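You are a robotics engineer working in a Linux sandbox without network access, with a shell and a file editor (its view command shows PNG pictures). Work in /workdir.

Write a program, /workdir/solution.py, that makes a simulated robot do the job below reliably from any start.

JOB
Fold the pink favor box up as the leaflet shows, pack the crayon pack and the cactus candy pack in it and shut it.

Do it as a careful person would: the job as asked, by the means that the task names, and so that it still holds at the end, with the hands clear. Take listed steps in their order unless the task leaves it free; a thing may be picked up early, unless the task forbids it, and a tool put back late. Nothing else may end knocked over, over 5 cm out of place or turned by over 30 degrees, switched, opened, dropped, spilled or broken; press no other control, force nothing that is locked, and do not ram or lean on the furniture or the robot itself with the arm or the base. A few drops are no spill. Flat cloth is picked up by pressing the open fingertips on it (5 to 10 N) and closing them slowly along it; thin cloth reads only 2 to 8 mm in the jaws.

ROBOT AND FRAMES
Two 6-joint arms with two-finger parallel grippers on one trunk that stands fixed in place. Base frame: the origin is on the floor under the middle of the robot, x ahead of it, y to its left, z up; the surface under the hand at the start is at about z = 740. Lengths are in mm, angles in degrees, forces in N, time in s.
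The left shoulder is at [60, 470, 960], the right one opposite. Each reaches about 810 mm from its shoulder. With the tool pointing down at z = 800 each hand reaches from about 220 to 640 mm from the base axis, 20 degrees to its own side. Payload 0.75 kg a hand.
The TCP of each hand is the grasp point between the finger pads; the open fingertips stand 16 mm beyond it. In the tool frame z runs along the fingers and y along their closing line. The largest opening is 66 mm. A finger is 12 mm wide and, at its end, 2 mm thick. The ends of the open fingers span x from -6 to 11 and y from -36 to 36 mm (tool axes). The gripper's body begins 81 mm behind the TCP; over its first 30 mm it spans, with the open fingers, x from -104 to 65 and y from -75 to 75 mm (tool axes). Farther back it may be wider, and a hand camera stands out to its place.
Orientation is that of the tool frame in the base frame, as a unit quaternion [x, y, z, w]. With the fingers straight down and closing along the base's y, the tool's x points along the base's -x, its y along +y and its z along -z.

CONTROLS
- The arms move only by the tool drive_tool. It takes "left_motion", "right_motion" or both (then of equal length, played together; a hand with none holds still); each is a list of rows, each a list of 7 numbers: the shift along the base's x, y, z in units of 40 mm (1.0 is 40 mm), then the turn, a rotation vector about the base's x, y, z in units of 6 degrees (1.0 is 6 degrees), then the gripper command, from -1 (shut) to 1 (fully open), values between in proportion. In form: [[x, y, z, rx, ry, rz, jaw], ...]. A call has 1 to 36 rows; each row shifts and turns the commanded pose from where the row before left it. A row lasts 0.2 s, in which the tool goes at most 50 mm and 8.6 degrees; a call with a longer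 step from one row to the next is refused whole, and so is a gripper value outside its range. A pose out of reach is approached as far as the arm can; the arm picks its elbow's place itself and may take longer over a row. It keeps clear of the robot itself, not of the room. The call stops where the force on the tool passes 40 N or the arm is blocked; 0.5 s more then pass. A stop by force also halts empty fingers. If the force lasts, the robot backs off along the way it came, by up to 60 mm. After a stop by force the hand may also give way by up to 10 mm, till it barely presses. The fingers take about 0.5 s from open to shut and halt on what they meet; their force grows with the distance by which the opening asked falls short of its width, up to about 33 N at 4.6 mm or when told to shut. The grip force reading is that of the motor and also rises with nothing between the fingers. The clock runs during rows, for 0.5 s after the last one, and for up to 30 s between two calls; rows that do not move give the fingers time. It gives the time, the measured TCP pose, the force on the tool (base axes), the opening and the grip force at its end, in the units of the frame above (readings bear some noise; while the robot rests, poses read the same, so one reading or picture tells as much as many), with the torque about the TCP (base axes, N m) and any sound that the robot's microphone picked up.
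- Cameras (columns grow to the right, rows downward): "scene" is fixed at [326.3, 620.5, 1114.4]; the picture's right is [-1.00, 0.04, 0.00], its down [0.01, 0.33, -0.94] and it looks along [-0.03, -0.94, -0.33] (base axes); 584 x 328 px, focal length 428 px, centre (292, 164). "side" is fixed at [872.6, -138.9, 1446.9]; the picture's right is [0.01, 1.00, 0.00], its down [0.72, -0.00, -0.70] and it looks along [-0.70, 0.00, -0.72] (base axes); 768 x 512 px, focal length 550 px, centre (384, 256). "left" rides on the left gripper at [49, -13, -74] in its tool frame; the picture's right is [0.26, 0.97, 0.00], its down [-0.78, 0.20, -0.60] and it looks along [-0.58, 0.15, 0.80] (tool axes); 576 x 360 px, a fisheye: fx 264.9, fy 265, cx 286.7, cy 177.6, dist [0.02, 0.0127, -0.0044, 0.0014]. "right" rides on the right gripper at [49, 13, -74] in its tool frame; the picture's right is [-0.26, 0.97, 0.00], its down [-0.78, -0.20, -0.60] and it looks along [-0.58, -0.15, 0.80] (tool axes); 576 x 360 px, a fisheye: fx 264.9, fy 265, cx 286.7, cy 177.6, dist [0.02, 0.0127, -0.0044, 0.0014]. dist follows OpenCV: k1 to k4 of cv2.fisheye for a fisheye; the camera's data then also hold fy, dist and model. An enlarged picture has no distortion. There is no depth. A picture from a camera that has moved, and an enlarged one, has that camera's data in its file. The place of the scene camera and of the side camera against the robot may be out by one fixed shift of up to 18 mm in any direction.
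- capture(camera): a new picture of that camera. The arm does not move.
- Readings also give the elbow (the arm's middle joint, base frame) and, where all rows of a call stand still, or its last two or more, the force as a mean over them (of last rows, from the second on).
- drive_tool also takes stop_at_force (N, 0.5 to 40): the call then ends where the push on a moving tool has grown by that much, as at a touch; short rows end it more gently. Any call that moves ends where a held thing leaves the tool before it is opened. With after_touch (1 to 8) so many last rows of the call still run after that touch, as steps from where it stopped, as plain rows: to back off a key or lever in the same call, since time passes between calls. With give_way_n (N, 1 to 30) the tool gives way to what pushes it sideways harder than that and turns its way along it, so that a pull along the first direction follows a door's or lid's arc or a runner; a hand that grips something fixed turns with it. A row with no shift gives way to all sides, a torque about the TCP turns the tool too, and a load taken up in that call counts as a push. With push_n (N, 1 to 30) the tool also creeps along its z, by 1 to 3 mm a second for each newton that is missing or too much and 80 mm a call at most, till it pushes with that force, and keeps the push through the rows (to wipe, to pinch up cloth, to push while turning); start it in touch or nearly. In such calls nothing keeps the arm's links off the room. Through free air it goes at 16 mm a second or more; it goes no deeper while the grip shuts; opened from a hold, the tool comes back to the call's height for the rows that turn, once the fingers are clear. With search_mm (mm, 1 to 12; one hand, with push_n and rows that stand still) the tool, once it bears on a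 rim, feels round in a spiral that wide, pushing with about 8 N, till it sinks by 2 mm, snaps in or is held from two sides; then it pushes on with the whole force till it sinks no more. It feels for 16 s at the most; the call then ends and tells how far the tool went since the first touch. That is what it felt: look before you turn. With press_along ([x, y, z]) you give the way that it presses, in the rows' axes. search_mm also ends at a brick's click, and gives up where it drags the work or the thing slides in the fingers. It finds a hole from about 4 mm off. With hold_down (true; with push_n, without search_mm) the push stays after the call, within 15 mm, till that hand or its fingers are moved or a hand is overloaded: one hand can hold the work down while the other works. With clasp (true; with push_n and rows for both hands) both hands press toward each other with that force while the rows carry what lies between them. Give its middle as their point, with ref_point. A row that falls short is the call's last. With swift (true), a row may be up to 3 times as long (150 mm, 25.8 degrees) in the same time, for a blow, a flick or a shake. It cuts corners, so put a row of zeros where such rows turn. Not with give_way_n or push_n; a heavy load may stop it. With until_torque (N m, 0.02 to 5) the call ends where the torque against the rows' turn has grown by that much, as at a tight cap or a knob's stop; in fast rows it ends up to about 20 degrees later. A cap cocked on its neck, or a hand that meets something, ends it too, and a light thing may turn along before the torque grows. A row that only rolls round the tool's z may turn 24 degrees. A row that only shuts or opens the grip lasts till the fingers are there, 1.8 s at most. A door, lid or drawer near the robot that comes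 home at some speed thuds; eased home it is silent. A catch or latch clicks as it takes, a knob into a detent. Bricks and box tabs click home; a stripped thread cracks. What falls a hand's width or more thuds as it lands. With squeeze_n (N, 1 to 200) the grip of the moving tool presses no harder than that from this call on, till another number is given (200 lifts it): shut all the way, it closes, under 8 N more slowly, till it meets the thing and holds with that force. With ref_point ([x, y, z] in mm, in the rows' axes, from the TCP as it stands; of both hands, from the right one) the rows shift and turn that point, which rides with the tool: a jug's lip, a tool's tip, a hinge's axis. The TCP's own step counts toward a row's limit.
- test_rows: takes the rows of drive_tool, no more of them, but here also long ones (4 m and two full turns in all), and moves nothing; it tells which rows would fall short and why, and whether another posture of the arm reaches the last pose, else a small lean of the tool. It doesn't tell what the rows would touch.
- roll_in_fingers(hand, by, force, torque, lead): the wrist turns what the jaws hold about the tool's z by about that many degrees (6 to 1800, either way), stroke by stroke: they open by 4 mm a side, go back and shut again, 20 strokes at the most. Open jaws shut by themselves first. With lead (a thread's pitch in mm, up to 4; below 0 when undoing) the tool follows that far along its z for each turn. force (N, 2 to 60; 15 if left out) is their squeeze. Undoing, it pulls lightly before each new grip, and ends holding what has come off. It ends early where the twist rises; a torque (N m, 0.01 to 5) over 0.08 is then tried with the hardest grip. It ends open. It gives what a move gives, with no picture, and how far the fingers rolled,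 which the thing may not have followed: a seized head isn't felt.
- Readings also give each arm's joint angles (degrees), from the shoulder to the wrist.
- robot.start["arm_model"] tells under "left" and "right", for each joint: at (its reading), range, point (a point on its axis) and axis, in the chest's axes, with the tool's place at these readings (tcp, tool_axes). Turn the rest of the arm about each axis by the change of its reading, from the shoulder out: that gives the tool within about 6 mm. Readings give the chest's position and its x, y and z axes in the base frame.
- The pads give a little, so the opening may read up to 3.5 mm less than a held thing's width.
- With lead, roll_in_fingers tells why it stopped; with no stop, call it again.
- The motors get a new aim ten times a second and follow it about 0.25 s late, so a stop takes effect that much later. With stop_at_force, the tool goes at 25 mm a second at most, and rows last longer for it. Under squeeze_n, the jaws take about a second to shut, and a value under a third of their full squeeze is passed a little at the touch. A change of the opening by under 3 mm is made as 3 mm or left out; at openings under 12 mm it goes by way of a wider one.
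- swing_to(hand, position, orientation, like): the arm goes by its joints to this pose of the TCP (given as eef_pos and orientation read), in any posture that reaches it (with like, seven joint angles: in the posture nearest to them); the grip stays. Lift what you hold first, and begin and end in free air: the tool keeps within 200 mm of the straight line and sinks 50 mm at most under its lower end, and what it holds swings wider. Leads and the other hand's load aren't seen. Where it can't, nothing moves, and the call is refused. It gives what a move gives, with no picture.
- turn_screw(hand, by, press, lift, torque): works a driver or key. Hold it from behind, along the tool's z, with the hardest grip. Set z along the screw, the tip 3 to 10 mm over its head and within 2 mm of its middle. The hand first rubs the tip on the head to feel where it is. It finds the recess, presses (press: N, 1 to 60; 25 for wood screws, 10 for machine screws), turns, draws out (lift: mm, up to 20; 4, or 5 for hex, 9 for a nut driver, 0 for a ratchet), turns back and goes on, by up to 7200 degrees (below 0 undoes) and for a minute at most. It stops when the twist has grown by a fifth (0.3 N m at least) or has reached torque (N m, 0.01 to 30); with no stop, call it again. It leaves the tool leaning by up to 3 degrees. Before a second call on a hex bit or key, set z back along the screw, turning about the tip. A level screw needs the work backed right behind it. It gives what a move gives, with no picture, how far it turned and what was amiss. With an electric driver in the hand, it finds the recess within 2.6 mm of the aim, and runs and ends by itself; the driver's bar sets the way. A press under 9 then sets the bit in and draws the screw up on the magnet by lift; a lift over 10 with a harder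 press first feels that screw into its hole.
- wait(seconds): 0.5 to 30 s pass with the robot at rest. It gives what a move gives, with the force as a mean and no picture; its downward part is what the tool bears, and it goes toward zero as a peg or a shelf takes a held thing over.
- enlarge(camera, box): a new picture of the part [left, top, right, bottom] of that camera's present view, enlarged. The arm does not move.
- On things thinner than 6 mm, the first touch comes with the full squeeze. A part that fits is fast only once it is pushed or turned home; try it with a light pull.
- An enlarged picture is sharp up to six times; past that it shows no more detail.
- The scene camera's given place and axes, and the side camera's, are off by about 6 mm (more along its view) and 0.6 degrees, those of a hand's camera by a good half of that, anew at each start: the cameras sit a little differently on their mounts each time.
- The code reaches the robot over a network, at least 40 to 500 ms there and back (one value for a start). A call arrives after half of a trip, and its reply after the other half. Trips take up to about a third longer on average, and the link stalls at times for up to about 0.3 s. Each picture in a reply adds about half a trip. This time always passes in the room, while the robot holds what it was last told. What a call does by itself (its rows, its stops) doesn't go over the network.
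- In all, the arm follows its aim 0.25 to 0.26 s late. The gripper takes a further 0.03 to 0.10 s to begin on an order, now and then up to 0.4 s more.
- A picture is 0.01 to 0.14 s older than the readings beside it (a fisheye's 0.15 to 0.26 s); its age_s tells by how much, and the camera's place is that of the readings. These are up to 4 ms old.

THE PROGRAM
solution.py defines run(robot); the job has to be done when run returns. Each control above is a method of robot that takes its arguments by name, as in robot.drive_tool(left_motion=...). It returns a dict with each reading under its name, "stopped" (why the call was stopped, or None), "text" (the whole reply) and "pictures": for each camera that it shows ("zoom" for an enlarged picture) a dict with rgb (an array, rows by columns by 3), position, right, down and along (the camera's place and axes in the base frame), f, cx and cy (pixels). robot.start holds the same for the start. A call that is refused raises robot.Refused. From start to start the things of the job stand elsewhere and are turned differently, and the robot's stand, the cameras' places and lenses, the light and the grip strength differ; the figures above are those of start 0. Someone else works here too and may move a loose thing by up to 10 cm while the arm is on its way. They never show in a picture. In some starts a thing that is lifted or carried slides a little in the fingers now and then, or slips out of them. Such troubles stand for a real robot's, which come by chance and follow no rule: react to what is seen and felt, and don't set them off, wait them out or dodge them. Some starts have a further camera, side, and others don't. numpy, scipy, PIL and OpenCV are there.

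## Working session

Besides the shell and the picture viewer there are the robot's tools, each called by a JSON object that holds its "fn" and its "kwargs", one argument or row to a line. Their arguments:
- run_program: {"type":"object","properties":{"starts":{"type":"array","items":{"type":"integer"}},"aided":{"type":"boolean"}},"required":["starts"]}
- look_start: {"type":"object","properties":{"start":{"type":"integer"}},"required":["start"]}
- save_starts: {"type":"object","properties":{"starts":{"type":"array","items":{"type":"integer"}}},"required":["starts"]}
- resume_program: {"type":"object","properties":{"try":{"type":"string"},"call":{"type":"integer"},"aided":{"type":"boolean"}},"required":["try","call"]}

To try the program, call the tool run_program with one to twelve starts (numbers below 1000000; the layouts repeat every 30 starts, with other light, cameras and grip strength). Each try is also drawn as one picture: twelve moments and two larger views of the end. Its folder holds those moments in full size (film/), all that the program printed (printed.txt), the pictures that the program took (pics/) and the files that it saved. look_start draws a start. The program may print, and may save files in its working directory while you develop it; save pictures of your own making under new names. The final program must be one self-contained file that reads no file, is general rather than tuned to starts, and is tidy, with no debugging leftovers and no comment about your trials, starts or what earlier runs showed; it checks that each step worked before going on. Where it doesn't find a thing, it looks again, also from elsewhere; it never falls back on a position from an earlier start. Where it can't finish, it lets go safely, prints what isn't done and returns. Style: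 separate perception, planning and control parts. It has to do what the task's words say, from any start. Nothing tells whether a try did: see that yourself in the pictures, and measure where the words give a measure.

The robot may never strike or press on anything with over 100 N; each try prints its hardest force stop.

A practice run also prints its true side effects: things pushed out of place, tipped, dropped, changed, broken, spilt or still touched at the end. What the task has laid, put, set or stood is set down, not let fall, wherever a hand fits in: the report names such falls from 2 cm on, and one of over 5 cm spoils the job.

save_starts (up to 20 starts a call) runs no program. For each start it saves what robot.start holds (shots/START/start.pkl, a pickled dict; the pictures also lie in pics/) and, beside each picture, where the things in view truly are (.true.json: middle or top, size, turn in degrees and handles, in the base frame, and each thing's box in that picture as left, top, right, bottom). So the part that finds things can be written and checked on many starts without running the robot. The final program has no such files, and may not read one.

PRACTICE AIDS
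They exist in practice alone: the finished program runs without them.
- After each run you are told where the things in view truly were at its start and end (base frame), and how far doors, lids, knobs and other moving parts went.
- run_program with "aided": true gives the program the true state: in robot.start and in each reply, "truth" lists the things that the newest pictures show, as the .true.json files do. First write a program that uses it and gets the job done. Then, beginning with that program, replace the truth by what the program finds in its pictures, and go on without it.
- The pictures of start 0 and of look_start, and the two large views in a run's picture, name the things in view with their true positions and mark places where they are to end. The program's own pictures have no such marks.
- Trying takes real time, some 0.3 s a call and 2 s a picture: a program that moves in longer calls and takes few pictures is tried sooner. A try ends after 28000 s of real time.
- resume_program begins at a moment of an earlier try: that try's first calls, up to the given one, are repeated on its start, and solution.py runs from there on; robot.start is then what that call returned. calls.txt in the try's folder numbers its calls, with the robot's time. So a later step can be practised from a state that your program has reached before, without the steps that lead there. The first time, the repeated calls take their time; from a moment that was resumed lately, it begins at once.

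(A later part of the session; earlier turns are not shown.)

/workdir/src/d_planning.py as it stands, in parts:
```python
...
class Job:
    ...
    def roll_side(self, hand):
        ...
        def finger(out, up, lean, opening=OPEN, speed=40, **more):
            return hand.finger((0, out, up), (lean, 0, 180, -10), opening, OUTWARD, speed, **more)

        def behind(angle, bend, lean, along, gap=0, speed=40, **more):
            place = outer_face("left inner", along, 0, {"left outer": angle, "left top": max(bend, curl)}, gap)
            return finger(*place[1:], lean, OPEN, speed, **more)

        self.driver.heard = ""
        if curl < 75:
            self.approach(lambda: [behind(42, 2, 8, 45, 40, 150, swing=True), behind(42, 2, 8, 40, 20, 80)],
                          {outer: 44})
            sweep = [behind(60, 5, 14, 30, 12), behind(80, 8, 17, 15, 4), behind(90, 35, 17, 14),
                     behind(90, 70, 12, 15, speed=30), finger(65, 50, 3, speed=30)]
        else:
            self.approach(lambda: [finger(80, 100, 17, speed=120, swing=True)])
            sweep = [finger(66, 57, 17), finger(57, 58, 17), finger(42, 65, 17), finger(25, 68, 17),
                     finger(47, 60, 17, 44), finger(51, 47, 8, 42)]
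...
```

```bash
cd /workdir && for d in runs/097_*; do echo "--- $d"; sed -n '/^== 8/,$p' $d/log.txt | grep -E "^==|INJECT|SETBACK|!!|END|Error|LOOK.*(lo=|ro=).*(lt=|rt=)" | cut -c1-190; done
```

```text
--- runs/097_start2400
== 8 lock_side call 161 t=318 real=461
  INJECT left unlocked
  LOOK206 953/0.98 d -1,1,0 -1,-1,0 box 2,-2,-1 lfe=95~4(87) lo=51~1(51) lt=46~5(53) li=66~5(60) rbe=170~5(172) | 
  LOOK206 953/0.98 d -1,1,0 -1,-1,0 box 2,-2,-1 lfe=95~4(87) lo=51~1(51) lt=47~4(53) li=65~5(60) rbe=170~5(172) | 
  LOOK206 953/0.98 d -1,2,0 -1,-1,0 box 2,-2,-1 B=86~1(87) lfe=95~4(87) lo=51~1(51) lt=47~4(53) li=65~5(60) rbe=170~5(172) | 
  LOOK210 1860/0.97 d -12,-24,0 80,6,1 box 1,-2,-1 B=45~0(46) lfe=95~4(87) lo=53~2(50) lt=23~11(50) li=84~10(56) rbe=105~2(104) | 
  LOOK210 1879/0.98 d -12,-24,0 80,6,1 box 1,-2,-1 B=45~0(46) lfe=95~4(87) lo=49~1(50) lt=54~5(50) li=54~5(56) rbe=105~2(104) | 
  LOOK210 1879/0.98 d -12,-24,0 80,6,1 box 1,-2,-1 B=45~0(46) lfe=95~4(87) lo=49~1(50) lt=53~5(50) li=56~5(56) rbe=105~2(104) | 
  SETBACK the left wall has not locked
  LOOK217 1934/0.98 d 0,-1,0 0,0,0 box 2,-2,-1 F=86~1(85) B=45~1(46) L=0~1(-0) T=-1~1(0) lfe=93~11(87) lbe=91~6(89) lo=48~1(50) lt=56~7(50) li=52~8(56) lw=-0~1(0) rfe=93~2(92) rbe=105~1(104)
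== 8 lock_side call 217 t=447 real=701
  !! {'heard': 'click, click'}
  LOOK266 906/0.97 d 5,4,0 -1,-3,0 box 2,-1,-1 lo=90~1(90) lt=82~12(80) li=98~12(100) rbe=170~19(172) | 
  LOOK270 1706/0.98 d 0,-7,0 -18,6,0 box 1,-1,-1 B=89~1(89) lo=89~1(90) lt=81~12(80) li=98~12(100) rbe=108~11(172) | 
== 9 lock_side call 276 t=572 real=936
  INJECT right sprung
  LOOK307 919/0.97 d 0,0,0 1,1,0 box 2,-1,0 rbe=130~12(89) ro=50~1(50) rt=49~5(54) ri=33~5(28) | 
  LOOK307 919/0.97 d 0,0,0 1,1,0 box 2,-1,0 rbe=130~12(89) ro=50~1(50) rt=46~5(54) ri=37~5(28) | 
  LOOK307 918/0.97 d -1,0,0 1,0,0 box 2,-1,-1 B=90~1(86) rbe=131~12(89) ro=51~1(50) rt=45~5(54) ri=37~5(28) | 
  LOOK311 1407/0.98 d 0,0,0 1,0,0 box 2,-1,-1 rbe=130~12(89) ro=51~1(50) rt=46~5(54) ri=37~5(28) | 
  LOOK311 1404/0.97 d 0,0,0 1,0,0 box 2,-1,-1 rbe=130~12(89) ro=51~1(50) rt=38~7(54) ri=44~7(28) | 
  LOOK311 1406/0.97 d 0,0,0 1,0,0 box 2,-1,-1 B=90~1(89) rbe=130~12(89) ro=51~1(50) rt=45~5(54) ri=38~5(28) | 
  SETBACK the right wall has not locked
  LOOK318 1484/0.97 d 0,0,0 0,0,0 box 2,-1,-1 F=89~1(88) B=89~1(89) L=-3~2(-1) T=-1~12(0) lfe=90~12(90) lbe=90~12(90) lo=89~1(90) lt=91~12(92) li=90~12(87) lw=2~2(0) rfe=92~12(89) rbe=130~12
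== 9 lock_side call 318 t=661 real=1146
  LOOK346 925/0.96 d 3,3,0 4,-4,-1 box 2,-1,0 T=-1~22(0) lfe=90~12(90) lbe=90~12(90) li=93~8(87) rfe=94~10(88) rbe=130~12(87) ro=47~1(50) rt=66~8(21) ri=21~10(66) | 
  LOOK346 925/0.97 d 4,3,0 4,-3,0 box 2,-1,0 T=-1~22(0) lfe=90~12(90) lbe=90~12(90) li=93~8(87) rfe=93~9(88) rbe=130~12(87) ro=50~1(50) rt=29~7(21) ri=57~7(66) | 
  LOOK346 925/0.97 d 4,3,0 4,-3,0 box 2,-1,0 B=89~1(89) T=-1~22(0) lfe=90~12(90) lbe=90~12(90) li=93~8(87) rfe=92~10(88) rbe=130~12(87) ro=51~1(50) rt=25~8(21) ri=60~7(66) | 
  LOOK365 869/0.97 d 2,0,0 3,0,0 box 2,-2,0 T=-1~24(0) lfe=90~12(90) lbe=90~12(90) li=94~8(86) rfe=95~10(88) rbe=131~12(87) ro=46~1(50) rt=68~9(9) ri=13~11(71) | 
  LOOK365 870/0.98 d 2,0,0 3,0,0 box 2,-2,-1 T=-1~24(0) lfe=90~12(90) lbe=90~12(90) li=94~8(86) rbe=131~12(87) ro=49~1(50) rt=28~8(9) ri=52~7(71) | 
  LOOK365 869/0.98 d 2,0,0 3,0,0 box 2,-2,-1 B=90~1(91) T=-1~26(0) lfe=90~12(90) lbe=90~12(90) li=94~8(86) rbe=131~12(87) ro=49~1(50) rt=30~8(9) ri=51~8(71) | 
  LOOK384 880/0.97 d 2,0,0 2,0,0 box 2,-2,-1 T=-1~28(0) lfe=90~12(90) lbe=90~12(90) li=94~7(86) rfe=95~9(88) rbe=131~12(88) ro=46~1(50) rt=64~8(7) ri=15~10(71) | 
  LOOK384 883/0.98 d 2,0,0 2,0,0 box 2,-1,-1 T=-1~28(0) lfe=90~12(90) lbe=90~12(90) li=94~7(86) rbe=131~12(88) ro=49~1(50) rt=29~8(7) ri=49~8(71) | 
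  LOOK384 882/0.98 d 2,0,0 2,0,0 box 2,-1,-1 B=91~1(91) T=-1~28(0) lfe=90~12(90) lbe=90~12(90) li=95~7(86) rbe=131~12(88) ro=49~1(50) rt=29~8(7) ri=49~8(71) | 
  LOOK388 1363/0.98 d -2,-2,0 -2,2,0 box 2,-1,-1 T=-1~28(0) lfe=90~12(90) lbe=90~12(90) li=93~7(86) rbe=131~12(88) ro=52~1(50) rt=-6~12(7) ri=82~11(71) | 
  LOOK388 1359/0.98 d -2,-2,0 -2,2,0 box 2,-1,-1 T=-1~28(0) lfe=90~12(90) lbe=90~12(90) li=93~7(86) rbe=131~12(88) ro=50~1(50) rt=19~9(7) ri=59~8(71) | 
  LOOK388 1358/0.98 d -2,-2,0 -2,2,0 box 2,-1,-1 B=91~1(90) T=-1~30(0) lfe=90~12(90) lbe=90~12(90) li=94~7(86) rbe=131~12(88) ro=49~1(50) rt=24~9(7) ri=55~8(71) | 
  SETBACK the right wall has not locked
  LOOK395 1431/0.98 d 0,0,0 0,0,0 box 2,-1,-1 F=91~1(91) B=90~2(90) L=-3~2(-1) T=-1~16(0) lfe=90~12(90) lbe=90~12(90) lo=89~1(90) lt=94~7(93) li=93~8(87) lw=3~3(0) rfe=94~12(88) rbe=131~12(8
== 9 lock_side call 395 t=836 real=1612
  LOOK423 905/0.98 d 4,4,0 4,-4,0 box 1,-1,-1 T=-1~19(0) lfe=66~3(90) lbe=90~16(90) li=93~7(87) rfe=92~11(88) rbe=130~12(88) ro=51~1(50) rt=4~13(6) ri=73~12(71) | 
  LOOK423 906/0.98 d 4,4,0 4,-4,0 box 1,-1,-1 T=-1~19(0) lfe=90~12(90) lbe=90~12(90) li=93~7(87) rfe=93~10(88) rbe=131~12(88) ro=49~1(50) rt=20~8(6) ri=58~8(71) | 
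  LOOK423 906/0.98 d 4,4,0 4,-4,0 box 1,-1,-1 B=90~1(90) T=-1~22(0) lfe=90~12(90) lbe=90~16(90) li=93~7(87) rfe=93~10(88) rbe=131~12(88) ro=49~1(50) rt=21~9(6) ri=57~8(71) | 
  LOOK442 854/0.96 d 1,0,0 1,-1,0 box 2,-1,0 T=-1~26(0) lfe=90~12(90) lbe=90~16(90) li=94~6(86) rbe=131~12(88) ro=46~1(50) rt=67~9(6) ri=13~10(72) | 
  LOOK442 866/0.98 d 1,0,0 1,0,0 box 2,-1,0 T=-1~26(0) lfe=90~12(90) lbe=90~16(90) li=94~6(86) rbe=131~12(88) ro=49~1(50) rt=29~8(6) ri=50~8(72) | 
  LOOK442 866/0.98 d 1,0,0 1,0,0 box 2,-1,0 B=90~1(90) T=-1~26(0) lfe=90~12(90) lbe=90~16(90) li=94~6(86) rbe=131~12(88) ro=49~1(50) rt=29~8(6) ri=50~8(72) | 
  LOOK461 842/0.97 d 1,-1,0 3,0,-1 box 1,-1,0 T=-1~30(0) lfe=90~12(90) lbe=90~16(90) li=94~6(86) rbe=131~12(88) ro=46~1(50) rt=62~9(6) ri=18~10(72) | 
  LOOK461 847/0.98 d 1,-1,0 3,1,0 box 1,-1,0 T=-1~30(0) lfe=90~12(90) lbe=90~16(90) li=94~6(86) rbe=131~12(88) ro=50~1(50) rt=21~9(6) ri=56~8(72) | 
  LOOK461 847/0.98 d 1,-1,0 3,1,0 box 1,-1,0 B=90~1(91) T=-1~30(0) lfe=90~12(90) lbe=90~16(90) li=94~6(86) rbe=131~12(88) ro=50~1(50) rt=21~9(6) ri=56~8(72) | 
  LOOK465 1337/0.97 d -1,-1,0 -1,1,0 box 2,-2,0 T=-1~32(0) lfe=90~12(90) lbe=90~16(90) li=94~6(86) rbe=131~12(88) ro=46~1(50) rt=66~8(6) ri=14~9(72) | 
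  LOOK465 1344/0.99 d -1,-1,0 -1,1,0 box 2,-1,0 T=-1~32(0) lfe=90~12(90) lbe=90~16(90) li=94~6(86) rbe=131~12(88) ro=50~1(50) rt=20~9(6) ri=59~8(72) | 
  LOOK465 1344/0.99 d -1,-1,0 -1,1,0 box 2,-1,0 B=90~1(90) T=-1~32(0) lfe=90~12(90) lbe=90~16(90) li=94~6(86) rbe=131~12(88) ro=50~1(50) rt=20~9(6) ri=59~8(72) | 
  SETBACK the right wall has not locked
  LOOK472 1452/0.98 d 0,0,0 0,0,0 box 2,-1,0 F=92~1(91) B=90~2(90) L=-3~2(-1) T=-1~16(0) lfe=90~12(90) lbe=90~12(90) lo=89~1(90) lt=93~7(93) li=94~8(86) lw=4~3(0) rfe=92~12(88) rbe=131~12(88
== 9 lock_side call 472 t=1009 real=2072
  LOOK500 889/0.96 d 4,3,0 4,-4,-1 box 2,-1,0 T=-1~28(0) lfe=90~12(90) lbe=90~12(90) li=95~6(87) rfe=94~11(88) rbe=131~12(88) ro=45~1(50) rt=61~8(6) ri=20~9(72) | 
  LOOK500 896/0.98 d 4,3,0 4,-4,0 box 2,-1,0 T=-1~28(0) lfe=90~32(90) lbe=90~16(90) li=95~6(87) rfe=92~10(88) rbe=131~12(88) ro=49~1(50) rt=29~8(6) ri=50~8(72) | 
  LOOK500 895/0.98 d 4,3,0 4,-3,0 box 2,-1,0 B=90~1(90) T=-1~30(0) lfe=90~12(90) lbe=90~12(90) li=95~6(87) rfe=92~10(88) rbe=131~12(88) ro=50~1(50) rt=20~8(6) ri=58~8(72) | 
  LOOK519 877/0.97 d 2,0,0 3,0,0 box 1,-1,0 T=-1~32(0) lfe=90~32(90) lbe=90~16(90) li=96~6(86) rbe=131~12(88) ro=46~1(50) rt=63~9(6) ri=16~11(72) | 
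  LOOK519 874/0.98 d 2,0,0 3,1,0 box 1,-1,0 T=-1~32(0) lfe=90~32(90) lbe=90~16(90) li=96~6(86) rbe=131~12(88) ro=49~1(50) rt=26~7(6) ri=52~7(72) | 
  LOOK519 875/0.98 d 2,0,0 3,1,0 box 1,-1,0 B=90~1(90) T=-1~32(0) lfe=90~32(90) lbe=90~16(90) li=96~6(86) rbe=131~12(88) ro=50~1(50) rt=22~9(6) ri=56~8(72) | 
  LOOK538 831/0.97 d 1,-1,0 2,0,0 box 2,-1,0 T=-1~39(0) lfe=90~32(90) lbe=90~16(90) li=96~6(86) rbe=131~12(88) ro=46~1(50) rt=63~9(6) ri=16~10(72) | 
  LOOK538 832/0.98 d 1,-1,0 2,1,0 box 2,-1,-1 T=-1~39(0) lfe=90~32(90) lbe=90~16(90) li=96~6(86) rbe=131~12(88) ro=49~1(50) rt=29~8(6) ri=49~7(72) | 
  LOOK538 831/0.98 d 1,-1,0 2,1,0 box 2,-1,-1 B=90~1(91) T=-1~35(0) lfe=90~32(90) lbe=90~16(90) li=96~6(86) rbe=131~12(88) ro=50~1(50) rt=22~9(6) ri=55~8(72) | 
  LOOK542 1332/0.98 d -3,-2,0 -2,2,0 box 1,0,-1 T=-1~41(0) lfe=90~32(90) lbe=90~16(90) li=95~5(86) rbe=131~12(88) ro=52~1(50) rt=-4~12(6) ri=80~11(72) | 
  LOOK542 1331/0.98 d -3,-2,0 -2,2,0 box 1,-1,-1 T=-1~41(0) lfe=90~32(90) lbe=90~16(90) li=95~5(86) rbe=131~12(88) ro=49~1(50) rt=25~9(6) ri=54~8(72) | 
  LOOK542 1331/0.98 d -3,-2,0 -2,2,0 box 1,-1,-1 B=90~1(90) T=-1~41(0) lfe=90~32(90) lbe=90~16(90) li=95~5(86) rbe=131~12(88) ro=49~1(50) rt=25~9(6) ri=54~8(72) | 
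  SETBACK the right wall has not locked
  LOOK549 1399/0.98 d 0,0,0 0,0,0 box 1,-1,-1 F=91~1(91) B=89~2(90) L=-2~2(-1) T=-1~16(0) lfe=90~12(90) lbe=90~12(90) lo=90~1(90) lt=92~8(93) li=95~9(86) lw=5~4(0) rfe=93~12(88) rbe=131~12(8
== 9 lock_side call 549 t=1180 real=2519
  LOOK577 881/0.96 d 4,4,0 4,-4,-1 box 2,-1,0 T=-1~35(0) lfe=90~12(90) lbe=90~16(90) li=95~7(87) rfe=95~11(88) rbe=131~12(88) ro=45~1(50) rt=66~8(6) ri=14~9(72) | 
  LOOK577 891/0.98 d 4,4,0 4,-3,0 box 2,0,0 T=-1~35(0) lfe=90~12(90) lbe=90~12(90) li=95~7(87) rfe=92~10(88) rbe=132~12(88) ro=50~1(50) rt=21~8(6) ri=57~7(72) | 
  LOOK577 890/0.98 d 4,4,0 4,-3,0 box 2,0,0 B=89~1(90) T=-1~33(0) lfe=66~3(90) lbe=86~2(90) li=95~7(87) rfe=92~10(88) rbe=132~12(88) ro=50~1(50) rt=22~9(6) ri=57~8(72) | 
  LOOK596 860/0.97 d 2,0,0 2,-1,-1 box 2,-2,0 T=-1~42(0) lfe=90~12(90) lbe=90~12(90) li=95~6(86) rbe=131~12(88) ro=46~1(50) rt=68~9(6) ri=11~11(72) | 
  LOOK596 860/0.98 d 2,0,0 2,0,0 box 2,-1,-1 T=-1~42(0) lfe=90~12(90) lbe=90~12(90) li=96~6(86) rbe=131~12(88) ro=49~1(50) rt=30~8(6) ri=49~8(72) | 
  LOOK596 861/0.98 d 2,0,0 2,0,0 box 2,-1,-1 B=90~1(91) T=-1~38(0) lfe=90~12(90) lbe=90~12(90) li=96~6(86) rbe=131~12(88) ro=49~1(50) rt=30~8(6) ri=49~8(72) | 
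  LOOK615 856/0.98 d 1,-1,0 2,2,0 box 2,-1,-1 T=-1~41(0) lfe=90~12(90) lbe=90~16(90) li=96~6(86) rbe=131~12(88) ro=52~1(50) rt=-0~12(6) ri=77~12(72) | 
  LOOK615 854/0.98 d 1,-1,0 2,1,0 box 2,-1,-1 T=-1~41(0) lfe=90~12(90) lbe=90~16(90) li=96~6(86) rbe=131~12(88) ro=49~1(50) rt=28~8(6) ri=50~7(72) | 
  LOOK615 854/0.98 d 1,-1,0 2,1,0 box 2,-1,-1 B=90~1(91) T=-1~41(0) lfe=90~12(90) lbe=90~16(90) li=96~6(86) rbe=131~12(88) ro=51~1(50) rt=18~8(6) ri=60~8(72) | 
  LOOK619 1310/0.98 d -1,-2,0 0,2,0 box 1,-1,0 T=-1~42(0) lfe=90~12(90) lbe=90~19(90) li=95~6(86) rbe=131~12(88) ro=52~1(50) rt=-3~12(6) ri=79~11(72) | 
  LOOK619 1311/0.98 d -1,-2,0 0,2,0 box 1,-1,0 T=-1~42(0) lfe=90~12(90) lbe=90~19(90) li=95~6(86) rbe=131~12(88) ro=50~1(50) rt=17~9(6) ri=61~8(72) | 
  LOOK619 1311/0.98 d -1,-2,0 0,2,0 box 1,-1,0 B=90~1(90) T=-1~42(0) lfe=90~12(90) lbe=90~19(90) li=95~6(86) rbe=131~12(88) ro=50~1(50) rt=17~9(6) ri=61~8(72) | 
  SETBACK the right wall has not locked
END t=1352 real=2964 
--- runs/097_start2402
== 8 lock_side call 181 t=298 real=446
  INJECT left unlocked
  LOOK232 661/0.99 d -2,1,0 -1,-1,0 box -3,-5,0 lo=90~1(90) lt=82~12(70) li=98~12(109) rbe=171~7(172) | 
  LOOK232 644/0.96 d -1,1,0 -1,-1,0 box -3,-5,0 lo=88~1(90) lt=62~8(70) li=62~12(109) rbe=171~9(172) | 
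  LOOK232 648/0.96 d -1,2,0 -1,-1,0 box -3,-6,0 B=87~1(88) lo=89~2(90) lt=62~8(70) li=62~12(109) rbe=170~8(172) | 
  LOOK236 1365/0.99 d -2,-18,0 60,6,0 box -3,-5,0 B=48~1(48) lo=56~2(51) lt=7~15(45) li=96~13(59) rbe=104~2(104) | 
  LOOK236 1369/0.99 d -2,-18,0 60,6,0 box -3,-5,0 B=47~1(48) lo=50~1(51) lt=50~5(45) li=57~5(59) rbe=104~2(104) | 
  LOOK236 1369/0.99 d -2,-18,0 60,6,0 box -3,-5,0 B=47~1(48) lo=50~1(51) lt=50~5(45) li=57~5(59) rbe=104~2(104) | 
  SETBACK the left wall has not locked
  LOOK243 1395/0.97 d 1,-1,0 0,1,0 box -3,-5,0 F=88~1(87) B=47~1(48) L=1~1(-0) T=1~12(0) lfe=87~21(90) lbe=87~6(85) lo=49~1(51) lt=51~9(45) li=56~9(59) lw=0~1(0) rfe=89~7(91) rbe=105~1(104) 
== 8 lock_side call 243 t=406 real=666
  !! {'heard': 'click, click'}
  LOOK299 645/0.98 d 0,2,0 1,-2,0 box -2,-5,0 T=1~12(0) lfe=77~19(90) lo=90~1(90) lt=82~12(80) li=98~12(99) rbe=169~23(172) | 
  LOOK303 1223/0.98 d 1,-6,0 -15,6,0 box -2,-6,0 B=88~1(88) T=1~12(0) lfe=77~19(90) lo=89~1(90) lt=76~7(80) li=99~12(99) rbe=109~11(172) | 
== 9 lock_side call 310 t=517 real=883
  INJECT right sprung
  LOOK340 678/0.86 d 0,0,0 0,-1,-1 box -3,-6,0 T=1~20(0) rbe=130~12(89) ro=51~2(49) rt=80~11(52) ri=98~12(29) | 
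  LOOK340 770/0.99 d 0,0,0 0,0,0 box -3,-5,0 T=1~18(0) rbe=130~12(89) ro=50~1(49) rt=47~6(52) ri=35~6(29) | 
  LOOK340 768/0.99 d 0,0,0 0,0,0 box -3,-5,0 B=87~1(87) T=1~18(0) rbe=130~12(89) ro=50~1(49) rt=47~6(52) ri=35~6(29) | 
  LOOK344 1170/0.99 d -2,-2,0 0,1,0 box -3,-4,0 T=1~18(0) rbe=130~12(89) ro=55~2(49) rt=-6~21(52) ri=84~19(29) | 
  LOOK344 1175/0.99 d -2,-1,0 0,1,0 box -3,-4,0 T=1~18(0) rbe=130~12(89) ro=51~1(49) rt=31~10(52) ri=50~9(29) | 
  LOOK344 1176/0.99 d -2,-1,0 0,1,0 box -3,-4,-1 B=87~1(87) T=1~18(0) rbe=130~12(89) ro=51~1(49) rt=31~10(52) ri=50~9(29) | 
  SETBACK the right wall has not locked
  LOOK351 1133/0.99 d 0,0,0 0,-1,0 box -3,-5,-1 F=89~1(88) B=87~1(87) L=-3~2(-1) T=1~12(0) lfe=90~12(90) lbe=90~12(90) lo=88~2(90) lt=91~12(92) li=90~12(87) lw=3~3(0) rfe=89~12(89) rbe=130~1
== 9 lock_side call 351 t=590 real=1060
  LOOK377 453/0.62 d 7,8,0 3,-7,-1 box -2,-3,1 T=1~15(0) lfe=90~12(90) lbe=90~12(90) rfe=88~11(87) rbe=130~12(88) ro=40~3(49) rt=81~12(20) ri=-18~13(66) | 
  LOOK377 430/0.60 d 7,7,0 3,-7,-1 box -2,-3,1 T=1~12(0) lfe=90~12(90) lbe=90~12(90) rfe=88~11(87) rbe=130~12(88) ro=44~3(49) rt=42~9(20) ri=56~9(66) | 
  LOOK377 373/0.49 d 0,0,0 0,0,0 box 3,4,0 B=48~34(90) T=1~12(0) lfe=90~12(90) lbe=90~12(90) rfe=88~13(87) rbe=130~131(88) ro=50~16(49) rt=45~13(20) ri=60~12(66) | 
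  LOOK381 659/0.95 d -1,-1,0 6,1,0 box -3,-5,0 T=1~15(0) lfe=90~12(90) lbe=90~12(90) rfe=87~10(87) rbe=128~12(88) ro=38~1(38) rt=71~10(18) ri=-9~12(52) | 
  !! {'stopped': 'stopped in row 9 (right hand): the force on the tool passed its limit at 40 N (the readings are from after the stop); the commanded pose 
  SETBACK stopped in row 9 (right hand): the force on the tool passed its limit at 40 N (the reading
  LOOK391 1105/0.97 d -5,-24,1 -1,23,0 box -3,-5,-1 F=92~1(91) B=90~1(90) L=-3~2(-1) T=1~12(0) lfe=90~12(90) lbe=90~12(90) lo=89~2(90) lt=98~8(92) li=89~9(88) lw=0~2(0) rfe=87~12(91) rbe=128
== 9 lock_side call 391 t=664 real=1271
  LOOK418 621/0.82 d 0,2,0 0,-2,0 box -3,-6,0 T=1~15(0) lfe=90~12(90) lbe=90~12(90) lt=100~8(92) rfe=87~12(89) rbe=128~12(90) ro=82~3(52) rt=119~10(30) ri=113~10(68) | 
  LOOK418 727/0.99 d 0,1,0 0,-1,0 box -3,-5,0 T=1~15(0) lfe=90~12(90) lbe=90~12(90) lt=99~8(92) rfe=87~12(89) rbe=128~12(90) ro=52~1(52) rt=44~5(30) ri=55~5(68) | 
  LOOK418 729/0.99 d 0,1,0 0,-1,0 box -3,-5,0 B=90~1(90) T=1~15(0) lfe=90~12(90) lbe=90~12(90) lt=99~8(92) rfe=87~12(89) rbe=128~12(90) ro=52~1(52) rt=44~5(30) ri=55~5(68) | 
  LOOK437 631/0.81 d 0,1,0 2,-2,0 box -3,-7,-1 T=1~15(0) lfe=90~12(90) lbe=90~12(90) lt=102~10(92) rfe=87~12(89) rbe=129~12(90) ro=81~2(52) rt=119~10(30) ri=112~10(68) | 
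  LOOK437 749/0.99 d 0,0,0 2,-1,0 box -3,-6,-1 T=1~15(0) lfe=90~12(90) lbe=90~12(90) lt=100~8(92) rfe=87~12(89) rbe=129~12(90) ro=51~1(52) rt=45~5(30) ri=54~5(68) | 
< truncated lines 125-304 >
...fe=95~11(90) lo=90~1(90) lt=83~12(80) li=98~12(99) rbe=105~5(172) | 
== 9 lock_side call 298 t=579 real=936
  INJECT right sprung
  LOOK330 759/0.97 d 0,0,0 0,0,0 box 6,-7,-2 rbe=105~5(89) ro=51~1(50) rt=50~6(54) ri=32~6(28) | 
  LOOK330 757/0.97 d 0,0,0 0,0,0 box 6,-7,-2 rbe=105~5(89) ro=53~2(50) rt=35~9(54) ri=46~9(28) | 
  LOOK330 758/0.96 d 0,0,0 0,0,0 box 6,-7,-2 B=90~1(89) rbe=105~5(89) ro=51~1(50) rt=46~5(54) ri=36~5(28) | 
  LOOK334 1097/0.97 d 0,0,0 0,0,0 box 6,-7,-2 rbe=105~5(89) ro=50~1(50) rt=51~5(54) ri=32~5(28) | 
  LOOK334 1097/0.97 d 0,0,0 0,0,0 box 6,-7,-2 rbe=105~5(89) ro=50~1(50) rt=45~6(54) ri=39~6(28) | 
  LOOK334 1097/0.97 d 0,0,0 0,0,0 box 6,-7,-2 B=89~1(89) rbe=105~5(89) ro=50~1(50) rt=45~6(54) ri=39~6(28) | 
  SETBACK the right wall has not locked
  LOOK341 1148/0.99 d 0,1,0 0,-1,0 box 6,-7,-2 F=89~1(88) B=89~1(89) L=-5~2(-1) T=3~12(0) lfe=90~12(90) lbe=90~12(90) lo=88~2(90) lt=92~12(93) li=90~12(87) lw=4~2(0) rfe=93~12(89) rbe=105~12
== 9 lock_side call 341 t=665 real=1148
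  LOOK367 678/0.96 d 5,5,0 5,-6,-1 box 6,-7,-2 T=3~18(0) lfe=90~12(90) lbe=86~2(90) rfe=93~18(87) rbe=106~12(88) ro=45~2(50) rt=72~10(12) ri=12~12(70) | 
  LOOK367 675/0.97 d 5,5,0 5,-5,-1 box 6,-7,-2 T=3~18(0) lfe=90~12(90) lbe=86~4(90) rfe=93~12(87) rbe=106~12(88) ro=50~2(50) rt=26~10(12) ri=57~9(70) | 
  LOOK367 680/0.97 d 5,5,0 5,-5,-1 box 6,-7,-2 B=91~1(90) T=3~18(0) lfe=90~12(90) lbe=90~16(90) rfe=93~12(87) rbe=106~12(88) ro=50~2(50) rt=25~10(12) ri=57~9(70) | 
  LOOK387 720/0.96 d 1,2,0 2,-2,-1 box 6,-8,-1 T=3~18(0) lfe=90~12(90) lbe=86~2(90) rfe=93~13(88) rbe=106~12(88) ro=46~2(50) rt=73~11(8) ri=7~13(72) | 
  LOOK387 731/0.99 d 1,1,0 2,-1,0 box 6,-7,-1 T=3~18(0) lfe=90~12(90) lbe=90~16(90) rfe=93~13(88) rbe=106~12(88) ro=50~2(50) rt=27~9(8) ri=52~8(72) | 
  LOOK387 731/0.99 d 1,1,0 2,-1,0 box 6,-7,-1 B=91~1(90) T=3~18(0) lfe=90~12(90) lbe=90~16(90) rfe=93~13(88) rbe=106~12(88) ro=50~2(50) rt=27~9(8) ri=52~8(72) | 
  LOOK407 661/0.90 d 1,-1,0 2,1,0 box 7,-7,-1 T=3~25(0) lfe=90~71(90) lbe=85~3(90) rfe=93~13(88) rbe=107~12(88) ro=45~2(50) rt=132~11(6) ri=109~11(72) | 
  LOOK407 707/0.99 d 1,-1,0 2,2,0 box 7,-7,-1 T=3~33(0) lfe=90~12(90) lbe=90~16(90) rfe=93~13(88) rbe=107~12(88) ro=48~2(50) rt=32~9(6) ri=48~8(72) | 
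  LOOK407 705/0.98 d 1,-1,0 2,1,0 box 7,-7,-1 B=91~1(91) T=3~51(0) lfe=90~12(90) lbe=90~16(90) rfe=93~13(88) rbe=107~12(88) ro=48~2(50) rt=36~9(6) ri=44~8(72) | 
  LOOK411 1047/0.99 d -1,-1,0 0,1,0 box 6,-6,-2 T=3~33(0) lfe=90~12(90) lbe=90~16(90) rfe=93~13(88) rbe=107~12(88) ro=53~2(50) rt=-14~16(6) ri=90~15(72) | 
  LOOK411 1047/0.99 d -1,-1,0 0,1,0 box 6,-6,-2 T=3~33(0) lfe=90~12(90) lbe=90~16(90) rfe=93~13(88) rbe=107~12(88) ro=49~2(50) rt=25~10(6) ri=55~10(72) | 
  LOOK411 1048/0.99 d -1,-1,0 0,1,0 box 6,-6,-2 B=91~0(90) T=3~66(0) lfe=84~4(90) lbe=83~7(90) rfe=93~13(88) rbe=-11~3(88) ro=48~2(50) rt=28~12(6) ri=52~11(72) | 
  SETBACK the right wall has not locked
  LOOK418 1115/0.97 d 0,0,0 0,-1,0 box 7,-7,-1 F=92~1(91) B=90~1(90) L=-4~2(-1) T=3~14(0) lfe=83~5(90) lbe=81~5(90) lo=88~2(90) lt=95~7(90) li=92~9(89) lw=3~2(0) rfe=93~18(88) rbe=-11~43(88)
== 9 lock_side call 418 t=827 real=1555
  LOOK444 643/0.89 d 5,6,0 4,-6,0 box 6,-7,-1 T=3~14(0) lbe=83~4(90) rfe=93~18(89) rbe=-4~3(89) ro=44~2(51) rt=83~12(6) ri=98~12(79) | 
  LOOK444 709/0.99 d 5,6,0 5,-5,0 box 6,-6,-1 T=3~16(0) lbe=81~5(90) rfe=93~18(89) rbe=-4~3(89) ro=49~2(51) rt=29~10(6) ri=58~9(79) | 
  LOOK444 704/0.98 d 5,6,0 5,-5,0 box 6,-6,-1 B=90~1(90) T=3~14(0) lbe=82~5(90) rfe=93~18(89) rbe=-4~3(89) ro=48~2(51) rt=34~8(6) ri=53~8(79) | 
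  LOOK463 722/0.96 d 2,0,0 2,0,0 box 6,-7,-1 T=3~16(0) lbe=83~3(90) rfe=93~18(88) rbe=-3~2(88) ro=46~1(51) rt=75~11(6) ri=12~12(79) | 
  LOOK463 720/0.96 d 2,0,0 2,0,0 box 6,-6,-1 T=3~16(0) lbe=83~4(90) rfe=93~18(88) rbe=-3~2(88) ro=48~2(51) rt=34~8(6) ri=53~8(79) | 
  LOOK463 720/0.96 d 2,0,0 2,0,0 box 6,-6,-1 B=91~1(91) T=3~16(0) lbe=83~4(90) rfe=93~18(88) rbe=-3~2(88) ro=49~2(51) rt=27~11(6) ri=59~10(79) | 
  LOOK482 699/0.99 d 1,1,0 1,0,0 box 7,-6,-1 T=3~24(0) lbe=83~4(90) rfe=93~18(88) rbe=-1~2(88) ro=52~3(50) rt=2~23(6) ri=82~21(79) | 
  LOOK482 700/0.99 d 1,1,0 1,0,0 box 6,-6,-1 T=3~32(0) rfe=93~18(88) rbe=-1~2(88) ro=47~2(50) rt=39~9(6) ri=49~8(79) | 
  LOOK482 700/0.99 d 1,1,0 1,0,0 box 6,-6,-1 B=91~1(91) T=3~32(0) lbe=83~4(90) rfe=93~18(88) rbe=-1~2(88) ro=48~2(50) rt=35~9(6) ri=52~8(79) | 
  LOOK486 1080/0.98 d -1,-2,0 -2,2,0 box 6,-6,-1 T=3~32(0) lt=95~3(89) rfe=93~18(88) rbe=-1~2(88) ro=45~1(50) rt=70~9(6) ri=17~10(79) | 
  LOOK486 1072/0.98 d -1,-2,0 -2,2,0 box 6,-6,-1 T=3~32(0) lt=95~3(89) rfe=93~18(88) rbe=-1~2(88) ro=48~2(50) rt=35~10(6) ri=53~9(79) | 
  LOOK486 1072/0.98 d -1,-2,0 -2,2,0 box 6,-6,-1 B=90~0(90) T=3~32(0) lt=95~3(89) rfe=93~18(88) rbe=-1~2(88) ro=48~2(50) rt=35~10(6) ri=53~9(79) | 
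  SETBACK the right wall has not locked
  LOOK493 1022/0.97 d 0,0,0 -1,0,0 box 7,-6,-1 F=92~1(91) B=91~1(90) L=-3~2(-1) T=3~12(0) lfe=86~12(90) lbe=82~4(90) lo=89~2(90) lt=95~7(89) li=92~9(91) lw=1~2(0) rfe=93~12(88) rbe=-1~34(88)
== 9 lock_side call 493 t=987 real=1954
  LOOK519 655/0.90 d 5,6,0 4,-6,-1 box 6,-6,-1 T=3~14(0) lbe=83~3(90) rfe=93~12(88) rbe=4~2(88) ro=44~2(51) rt=83~11(5) ri=98~12(79) | 
  LOOK519 714/0.98 d 5,6,0 5,-5,0 box 6,-6,-1 T=3~23(0) lbe=83~3(90) rfe=93~12(88) rbe=4~2(88) ro=49~2(51) rt=29~10(5) ri=57~9(79) | 
  LOOK519 713/0.98 d 5,6,0 5,-5,-1 box 6,-6,-1 B=91~1(91) T=3~14(0) lbe=83~3(90) rfe=93~12(88) rbe=4~2(88) ro=48~2(51) rt=35~9(5) ri=52~9(79) | 
  LOOK538 738/0.98 d 1,0,0 3,0,0 box 7,-5,-1 T=3~28(0) rfe=93~13(88) rbe=4~2(88) ro=53~2(50) rt=-10~13(6) ri=93~12(79) | 
  LOOK538 740/0.97 d 1,0,0 3,0,0 box 7,-6,-2 T=3~28(0) lbe=83~3(90) rfe=93~12(88) rbe=4~2(88) ro=44~1(50) rt=45~8(6) ri=47~9(79) | 
  LOOK538 736/0.96 d 1,0,0 3,0,0 box 7,-6,-2 B=91~1(91) T=3~44(0) rfe=93~12(88) rbe=4~2(88) ro=44~2(50) rt=45~8(6) ri=47~9(79) | 
  LOOK557 637/0.91 d 1,0,0 1,0,0 box 6,-6,-1 T=3~28(0) rfe=93~13(88) rbe=5~2(88) ro=46~2(50) rt=83~29(6) ri=98~14(79) | 
  LOOK557 690/0.98 d 1,0,0 1,1,0 box 6,-5,-1 T=3~33(0) rfe=93~12(88) rbe=4~2(88) ro=48~2(50) rt=36~9(6) ri=52~8(79) | 
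  LOOK557 690/0.98 d 1,0,0 1,1,0 box 6,-5,-1 B=91~1(91) T=3~47(0) rfe=93~12(88) rbe=4~2(88) ro=48~2(50) rt=36~9(6) ri=52~8(79) | 
  LOOK561 968/0.99 d 0,-2,0 -1,1,0 box 6,-5,-1 T=3~33(0) lbe=83~2(90) rfe=93~13(88) rbe=4~2(88) ro=52~2(50) rt=-10~13(6) ri=94~12(79) | 
  LOOK561 966/0.99 d 0,-1,0 -1,1,0 box 6,-5,-1 T=3~33(0) lbe=83~2(90) rfe=93~12(88) rbe=4~2(88) ro=47~2(50) rt=38~8(6) ri=51~8(79) | 
  LOOK561 966/0.99 d 0,-1,0 -1,1,0 box 6,-5,-1 B=91~0(90) T=3~33(0) lbe=83~2(90) rfe=93~12(88) rbe=4~2(88) ro=47~2(50) rt=38~8(6) ri=51~8(79) | 
  SETBACK the right wall has not locked
  LOOK568 1056/0.97 d 0,1,0 0,-1,0 box 7,-6,-1 F=92~1(91) B=91~1(90) L=-3~2(-1) T=3~14(0) lfe=82~3(90) lbe=82~8(90) lo=88~2(90) lt=95~7(89) li=92~9(90) lw=3~2(0) rfe=93~12(88) rbe=4~29(88) r
== 9 lock_side call 568 t=1144 real=2344
  LOOK594 657/0.98 d 5,7,0 4,-7,-1 box 6,-6,-2 T=3~14(0) lfe=82~4(90) rfe=93~12(89) rbe=4~2(89) ro=53~2(51) rt=0~20(3) ri=80~18(79) | 
  LOOK594 646/0.97 d 5,7,0 4,-7,-1 box 6,-6,-2 T=3~14(0) lfe=82~4(90) rfe=93~12(89) rbe=4~2(89) ro=48~2(51) rt=33~10(3) ri=51~9(79) | 
  LOOK594 644/0.96 d 5,7,0 4,-7,-1 box 6,-6,-2 B=91~1(91) T=3~14(0) lfe=82~4(90) rfe=93~12(89) rbe=4~2(89) ro=48~2(51) rt=33~10(3) ri=51~9(79) | 
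  LOOK613 653/0.97 d 1,-1,0 2,1,0 box 7,-6,-2 T=3~14(0) lfe=82~4(90) rfe=93~13(88) rbe=4~2(88) ro=53~2(50) rt=-12~13(6) ri=94~12(79) | 
  LOOK613 655/0.99 d 1,-1,0 2,1,0 box 7,-6,-2 T=3~14(0) lfe=82~4(90) rfe=93~13(88) rbe=4~2(88) ro=48~2(50) rt=34~10(6) ri=54~9(79) | 
  LOOK613 651/0.97 d 1,-1,0 2,1,0 box 7,-6,-2 B=91~1(91) T=3~14(0) lfe=82~4(90) rfe=93~13(88) rbe=4~2(88) ro=48~2(50) rt=34~10(6) ri=54~9(79) | 
  LOOK632 735/0.99 d 0,-1,0 2,1,0 box 7,-5,-1 T=3~16(0) lfe=81~4(90) rfe=93~13(88) rbe=5~2(88) ro=52~2(50) rt=5~17(6) ri=79~16(79) | 
  LOOK632 732/0.99 d 0,-1,0 2,1,0 box 7,-5,-1 T=3~14(0) lfe=81~4(90) rfe=93~13(88) rbe=5~2(88) ro=48~2(50) rt=35~9(6) ri=52~8(79) | 
  LOOK632 734/0.99 d 0,-1,0 2,1,0 box 7,-5,-1 B=90~1(90) T=3~14(0) lfe=81~4(90) rfe=93~13(88) rbe=5~2(88) ro=49~2(50) rt=31~10(6) ri=56~9(79) | 
  LOOK636 969/0.99 d -2,-2,0 -2,2,0 box 7,-5,-1 T=3~16(0) lfe=81~3(90) lt=95~3(88) rfe=93~13(88) rbe=4~2(88) ro=52~2(50) rt=-9~13(6) ri=93~12(79) | 
  LOOK636 967/0.99 d -2,-2,0 -2,2,0 box 7,-5,-1 T=3~16(0) lfe=81~3(90) lt=95~3(88) rfe=93~13(88) rbe=4~2(88) ro=48~2(50) rt=34~10(6) ri=54~9(79) | 
  LOOK636 967/0.99 d -2,-2,0 -2,2,0 box 7,-5,-1 B=90~1(90) T=3~16(0) lfe=81~3(90) lt=95~3(88) rfe=93~13(88) rbe=4~2(88) ro=47~2(50) rt=34~10(6) ri=54~9(79) | 
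  SETBACK the right wall has not locked
END t=1298 real=2717 
--- runs/097_start2424
== 8 lock_side call 179 t=366 real=532
  INJECT left sprung
  LOOK224 910/0.98 d 1,1,0 0,0,0 box 0,4,0 lo=52~1(50) lt=58~10(53) li=20~11(27) rbe=170~7(172) | 
  LOOK224 904/0.98 d 0,1,0 0,0,0 box 0,3,0 lo=53~1(50) lt=39~8(53) li=40~8(27) rbe=170~7(172) | 
  LOOK224 904/0.98 d 0,1,0 0,0,0 box 0,4,0 B=89~1(88) lo=53~1(50) lt=40~8(53) li=40~8(27) rbe=170~7(172) | 
  LOOK228 1614/0.98 d -2,-14,0 67,6,0 box 1,4,1 B=45~1(46) lo=50~1(50) lt=72~9(53) li=6~10(27) rbe=106~1(104) | 
  LOOK228 1610/0.98 d -2,-14,0 67,6,0 box 0,4,1 B=45~1(46) lo=50~1(50) lt=50~6(53) li=32~7(27) rbe=106~1(104) | 
  LOOK228 1607/0.98 d -2,-14,0 67,6,0 box 0,4,1 B=45~1(46) lo=50~1(50) lt=54~6(53) li=28~6(27) rbe=106~1(104) | 
  SETBACK the left wall has not locked
  LOOK235 1410/0.98 d 0,-1,0 0,0,0 box 0,4,1 F=88~1(86) B=45~1(46) L=1~2(-0) T=0~16(0) lfe=92~12(89) lbe=90~6(89) lo=50~3(50) lt=72~8(53) li=7~9(27) lw=1~2(0) rfe=94~7(93) rbe=105~1(104) ro=
== 8 lock_side call 235 t=496 real=768
  LOOK272 692/0.97 d 0,1,0 0,0,0 box 0,4,0 lo=49~1(50) lt=65~5(53) li=7~5(27) rbe=172~6(172) | 
  !! {'stopped': 'stopped in row 8 (left hand): the force on the tool passed its limit at 40 N (the readings are from after the stop); the commanded pose i
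  LOOK281 797/0.98 d -1,0,0 -1,0,0 box 0,4,0 B=87~1(88) lo=51~1(87) lt=39~9(54) li=43~10(27) rbe=170~12(172) | 
  LOOK285 776/0.98 d 0,0,0 0,0,0 box 0,4,0 lo=51~1(87) lt=48~7(54) li=33~7(27) rbe=170~12(172) | 
  SETBACK stopped in row 8 (left hand): the force on the tool passed its limit at 40 N (the readings
  LOOK300 1406/0.98 d 1,1,0 -1,-1,0 box 1,3,1 F=77~1(76) B=44~1(45) L=0~2(-1) T=2~12(0) lfe=89~11(93) lbe=90~6(91) lo=50~1(50) lt=50~8(53) li=33~8(27) lw=1~3(-0) rfe=90~4(93) rbe=104~2(104) 
== 8 lock_side call 300 t=655 real=1115
  !! {'stopped': 'stopped in row 8 (left hand): the held thing left the tool; the commanded pose is now the measured one'}
  LOOK351 964/0.97 d 1,5,0 3,-5,0 box 0,4,0 lo=55~2(52) lt=-1~13(21) li=87~12(67) rbe=170~12(172) | 
  LOOK351 967/0.98 d 1,4,0 3,-5,0 box 0,4,0 lo=51~1(52) lt=35~7(21) li=54~7(67) rbe=170~12(172) | 
  LOOK351 964/0.98 d 1,4,0 3,-5,0 box 0,4,0 B=90~1(90) lo=51~1(52) lt=35~7(21) li=54~7(67) rbe=170~15(172) | 
  LOOK383 964/0.98 d -1,1,0 -2,-1,0 box 0,4,1 lo=50~1(52) lt=47~5(21) li=43~5(67) rbe=170~12(172) | 
  LOOK383 963/0.98 d -1,1,0 -2,-1,0 box 0,4,1 lo=50~1(52) lt=45~5(21) li=45~5(67) rbe=168~8(172) | 
  LOOK383 963/0.98 d -1,1,0 -2,-1,0 box 0,4,1 B=86~1(86) lo=50~1(52) lt=45~5(21) li=45~5(67) rbe=168~8(172) | 
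  LOOK411 972/0.99 d 0,0,0 -1,0,0 box 0,5,1 lo=50~1(52) lt=67~9(21) li=20~11(68) rbe=170~12(172) | 
  LOOK411 967/0.99 d 0,1,0 -1,-1,0 box 0,4,1 lo=51~1(52) lt=35~8(21) li=55~7(68) rbe=170~12(172) | 
  LOOK411 966/0.99 d 0,1,0 -1,-1,0 box 0,4,1 B=86~1(87) lo=51~1(52) lt=35~8(21) li=55~7(68) rbe=168~7(172) | 
  LOOK425 781/0.94 d 0,2,0 -1,-1,0 box 0,4,1 B=45~1(46) lo=90~12(52) lt=82~12(21) li=98~12(68) rbe=107~12(104) | 
  LOOK425 821/0.98 d 0,2,0 -1,-1,0 box 0,4,1 B=45~1(46) lo=49~2(52) lt=41~9(21) li=57~10(68) rbe=107~12(104) | 
  LOOK425 821/0.98 d 0,2,0 -1,-1,0 box 0,4,1 B=45~1(46) lo=49~2(52) lt=41~9(21) li=57~10(68) rbe=107~12(104) | 
  SETBACK the left wall has not locked
  LOOK433 1424/0.97 d 0,1,0 -3,-1,0 box 0,4,0 F=76~1(75) B=44~1(45) L=1~3(-0) T=3~14(0) lfe=87~11(88) lbe=88~6(88) lo=50~1(51) lt=36~9(21) li=55~9(68) lw=0~3(-0) rfe=90~4(93) rbe=104~2(104) 
== 8 lock_side call 433 t=980 real=1927
  LOOK481 963/0.98 d -2,1,0 -2,-1,0 box -1,5,1 lo=50~1(52) lt=51~10(21) li=39~11(68) | 
  LOOK481 961/0.98 d -2,1,0 -2,-1,0 box -1,5,1 lo=50~1(52) lt=46~5(21) li=45~5(68) | 
  LOOK481 961/0.98 d -2,1,0 -2,-1,0 box -1,5,1 B=90~1(90) lo=50~1(52) lt=46~5(21) li=45~5(68) | 
  LOOK512 945/0.98 d -1,1,0 -2,0,0 box 0,4,1 lo=50~1(52) lt=49~5(21) li=41~6(68) | 
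  LOOK512 945/0.99 d -1,1,0 -2,-1,0 box 0,4,1 lo=50~1(52) lt=44~5(21) li=46~5(68) | 
  LOOK512 945/0.99 d -1,1,0 -2,-1,0 box 0,4,1 B=87~1(87) lo=50~1(52) lt=44~5(21) li=47~5(68) | 
  !! {'stopped': 'stopped in row 8 (left hand): the held thing left the tool; the commanded pose is now the measured one'}
  LOOK541 996/0.98 d 2,2,0 2,-2,0 box 0,5,0 lo=50~1(52) lt=48~5(20) li=44~6(71) | box=380,-9,-6
  LOOK541 996/0.98 d 2,2,0 2,-2,0 box 0,5,0 lo=50~1(52) lt=44~5(20) li=48~5(71) | 
  LOOK541 998/0.98 d 2,3,0 2,-3,0 box 0,4,0 B=87~1(88) lo=51~1(52) lt=37~7(20) li=55~7(71) | 
  LOOK556 850/0.97 d 0,1,0 2,-1,0 box 0,3,1 B=45~1(46) lo=50~2(52) lt=67~28(20) li=98~12(71) rbe=108~12(104) | 
  LOOK556 852/0.97 d 0,1,0 2,-1,0 box 0,3,1 B=45~1(46) lo=50~2(52) lt=41~9(20) li=58~10(71) rbe=108~12(104) | 
  LOOK556 852/0.97 d 0,1,0 2,-1,0 box 0,3,1 B=45~1(46) lo=50~2(52) lt=41~10(20) li=57~10(71) rbe=108~12(104) | 
  SETBACK the left wall has not locked
  LOOK564 1433/0.98 d 4,1,0 -2,0,0 box -1,4,1 F=78~1(77) B=44~1(45) L=2~3(-0) T=3~12(0) lfe=87~11(88) lbe=89~6(88) lo=50~1(52) lt=38~9(20) li=56~10(71) lw=-0~3(-0) rfe=90~4(92) rbe=105~1(104
== 8 lock_side call 564 t=1304 real=2715
  LOOK612 958/0.98 d -3,1,0 -2,-1,0 box -1,5,1 lo=50~1(52) lt=45~5(20) li=48~6(71) | B=90
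  LOOK612 957/0.98 d -3,1,0 -2,-1,0 box -1,5,1 lo=50~1(52) lt=45~5(20) li=49~5(71) | 
  LOOK612 958/0.98 d -3,1,0 -2,-1,0 box -1,5,1 B=90~1(90) lo=50~1(52) lt=44~5(20) li=49~5(71) | 
  LOOK643 965/0.99 d -3,1,0 -3,-1,0 box -1,5,0 lo=50~1(52) lt=46~5(20) li=47~6(71) | 
  LOOK643 965/0.99 d -3,1,0 -3,-1,0 box -1,5,0 lo=50~1(52) lt=44~5(20) li=50~5(71) | 
  LOOK643 965/0.99 d -3,1,0 -3,-1,0 box -1,5,0 B=87~1(88) lo=50~1(52) lt=44~5(20) li=50~5(71) | 
  LOOK670 974/0.98 d -2,1,0 -2,-1,0 box 0,4,0 lo=50~1(52) lt=46~5(20) li=48~6(71) | 
  LOOK670 973/0.98 d -2,1,0 -2,-1,0 box 0,4,0 lo=50~1(52) lt=46~5(20) li=48~5(71) | 
  LOOK670 973/0.98 d -2,1,0 -2,-1,0 box 0,4,0 B=88~1(88) lo=50~1(52) lt=46~5(20) li=48~5(71) | 
  LOOK685 857/0.98 d 0,1,0 1,-1,0 box 0,3,1 B=45~1(46) lo=50~2(52) lt=81~12(20) li=98~12(71) rbe=108~12(104) | 
  LOOK685 862/0.98 d 0,1,0 1,-1,0 box -1,3,1 B=45~1(46) lo=50~2(52) lt=42~10(20) li=59~11(71) rbe=108~12(104) | 
  LOOK685 862/0.98 d 0,1,0 1,-1,0 box -1,3,1 B=45~1(46) lo=50~2(52) lt=42~10(20) li=59~11(71) rbe=108~12(104) | 
  SETBACK the left wall has not locked
END t=1623 real=3416 
```

```bash
cd /workdir
sed -i 's/        if curl < 75:/        if curl < 92:/' src/d_planning.py; grep -n "curl" src/d_planning.py; sed -n '/^== 9 lock_side call 318/,/LOOK346/p' runs/097_start2400/log.txt | grep "^#.*roll_side" | cut -c1-120; python3 tools/build.py dev 9 0 runs/097_start2400/ck318.pkl
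```

```text
668:        A straight wall is pushed over by one finger; one that is curled already is wrapped by both.
671:        curl = self.fold(top) + self.fold(inner)
677:            place = outer_face("left inner", along, 0, {"left outer": angle, "left top": max(bend, curl)}, gap)
681:        if curl < 92:
#327 roll_side+22 r 0,112,90 e-2,0,0 | 
#332 roll_side+22 r 0,112,91 e-2,1,0 | 
#333 roll_side+26 r 2,73,51 e2,1,6 w53.1/26 | ro=77 rt=1 ri=100
#334 roll_side+27 r 2,71,33 e2,-7,23 F-13,17,24 w48.1/25 | rfe=110 ro=80 rt=6 ri=114
#335 roll_side+28 r 2,72,32 e2,-13,22 w47.6/24 | rfe=107 ri=117
#336 roll_side+33 r 0,80,7 e0,-5,3 w45.5/4 | rfe=97 ro=75 rt=22 ri=100 box=369,8,1
#337 roll_side+31 r -1,83,10 e-1,-1,-1 w45.8/5 | rfe=89 ro=73
#338 roll_side+32 r -1,84,12 e-1,-1,0 w46.1/6 | 
#339 roll_side+33 r 1,83,7 e1,-2,3 w45.5/5 | 
#340 roll_side+31 r 0,85,9 e0,1,-1 w45.8/5 | ro=71 ri=98
#341 roll_side+32 r -1,87,12 e-1,2,0 w45.8/5 | F=91 rbe=88 ro=68
#342 roll_side+33 r 2,86,6 e2,1,2 w45.2/5 | rbe=90
#343 roll_side+36 r 0,94,96 e0,1,-1 | rbe=87 ro=50 rt=21 ri=66
```

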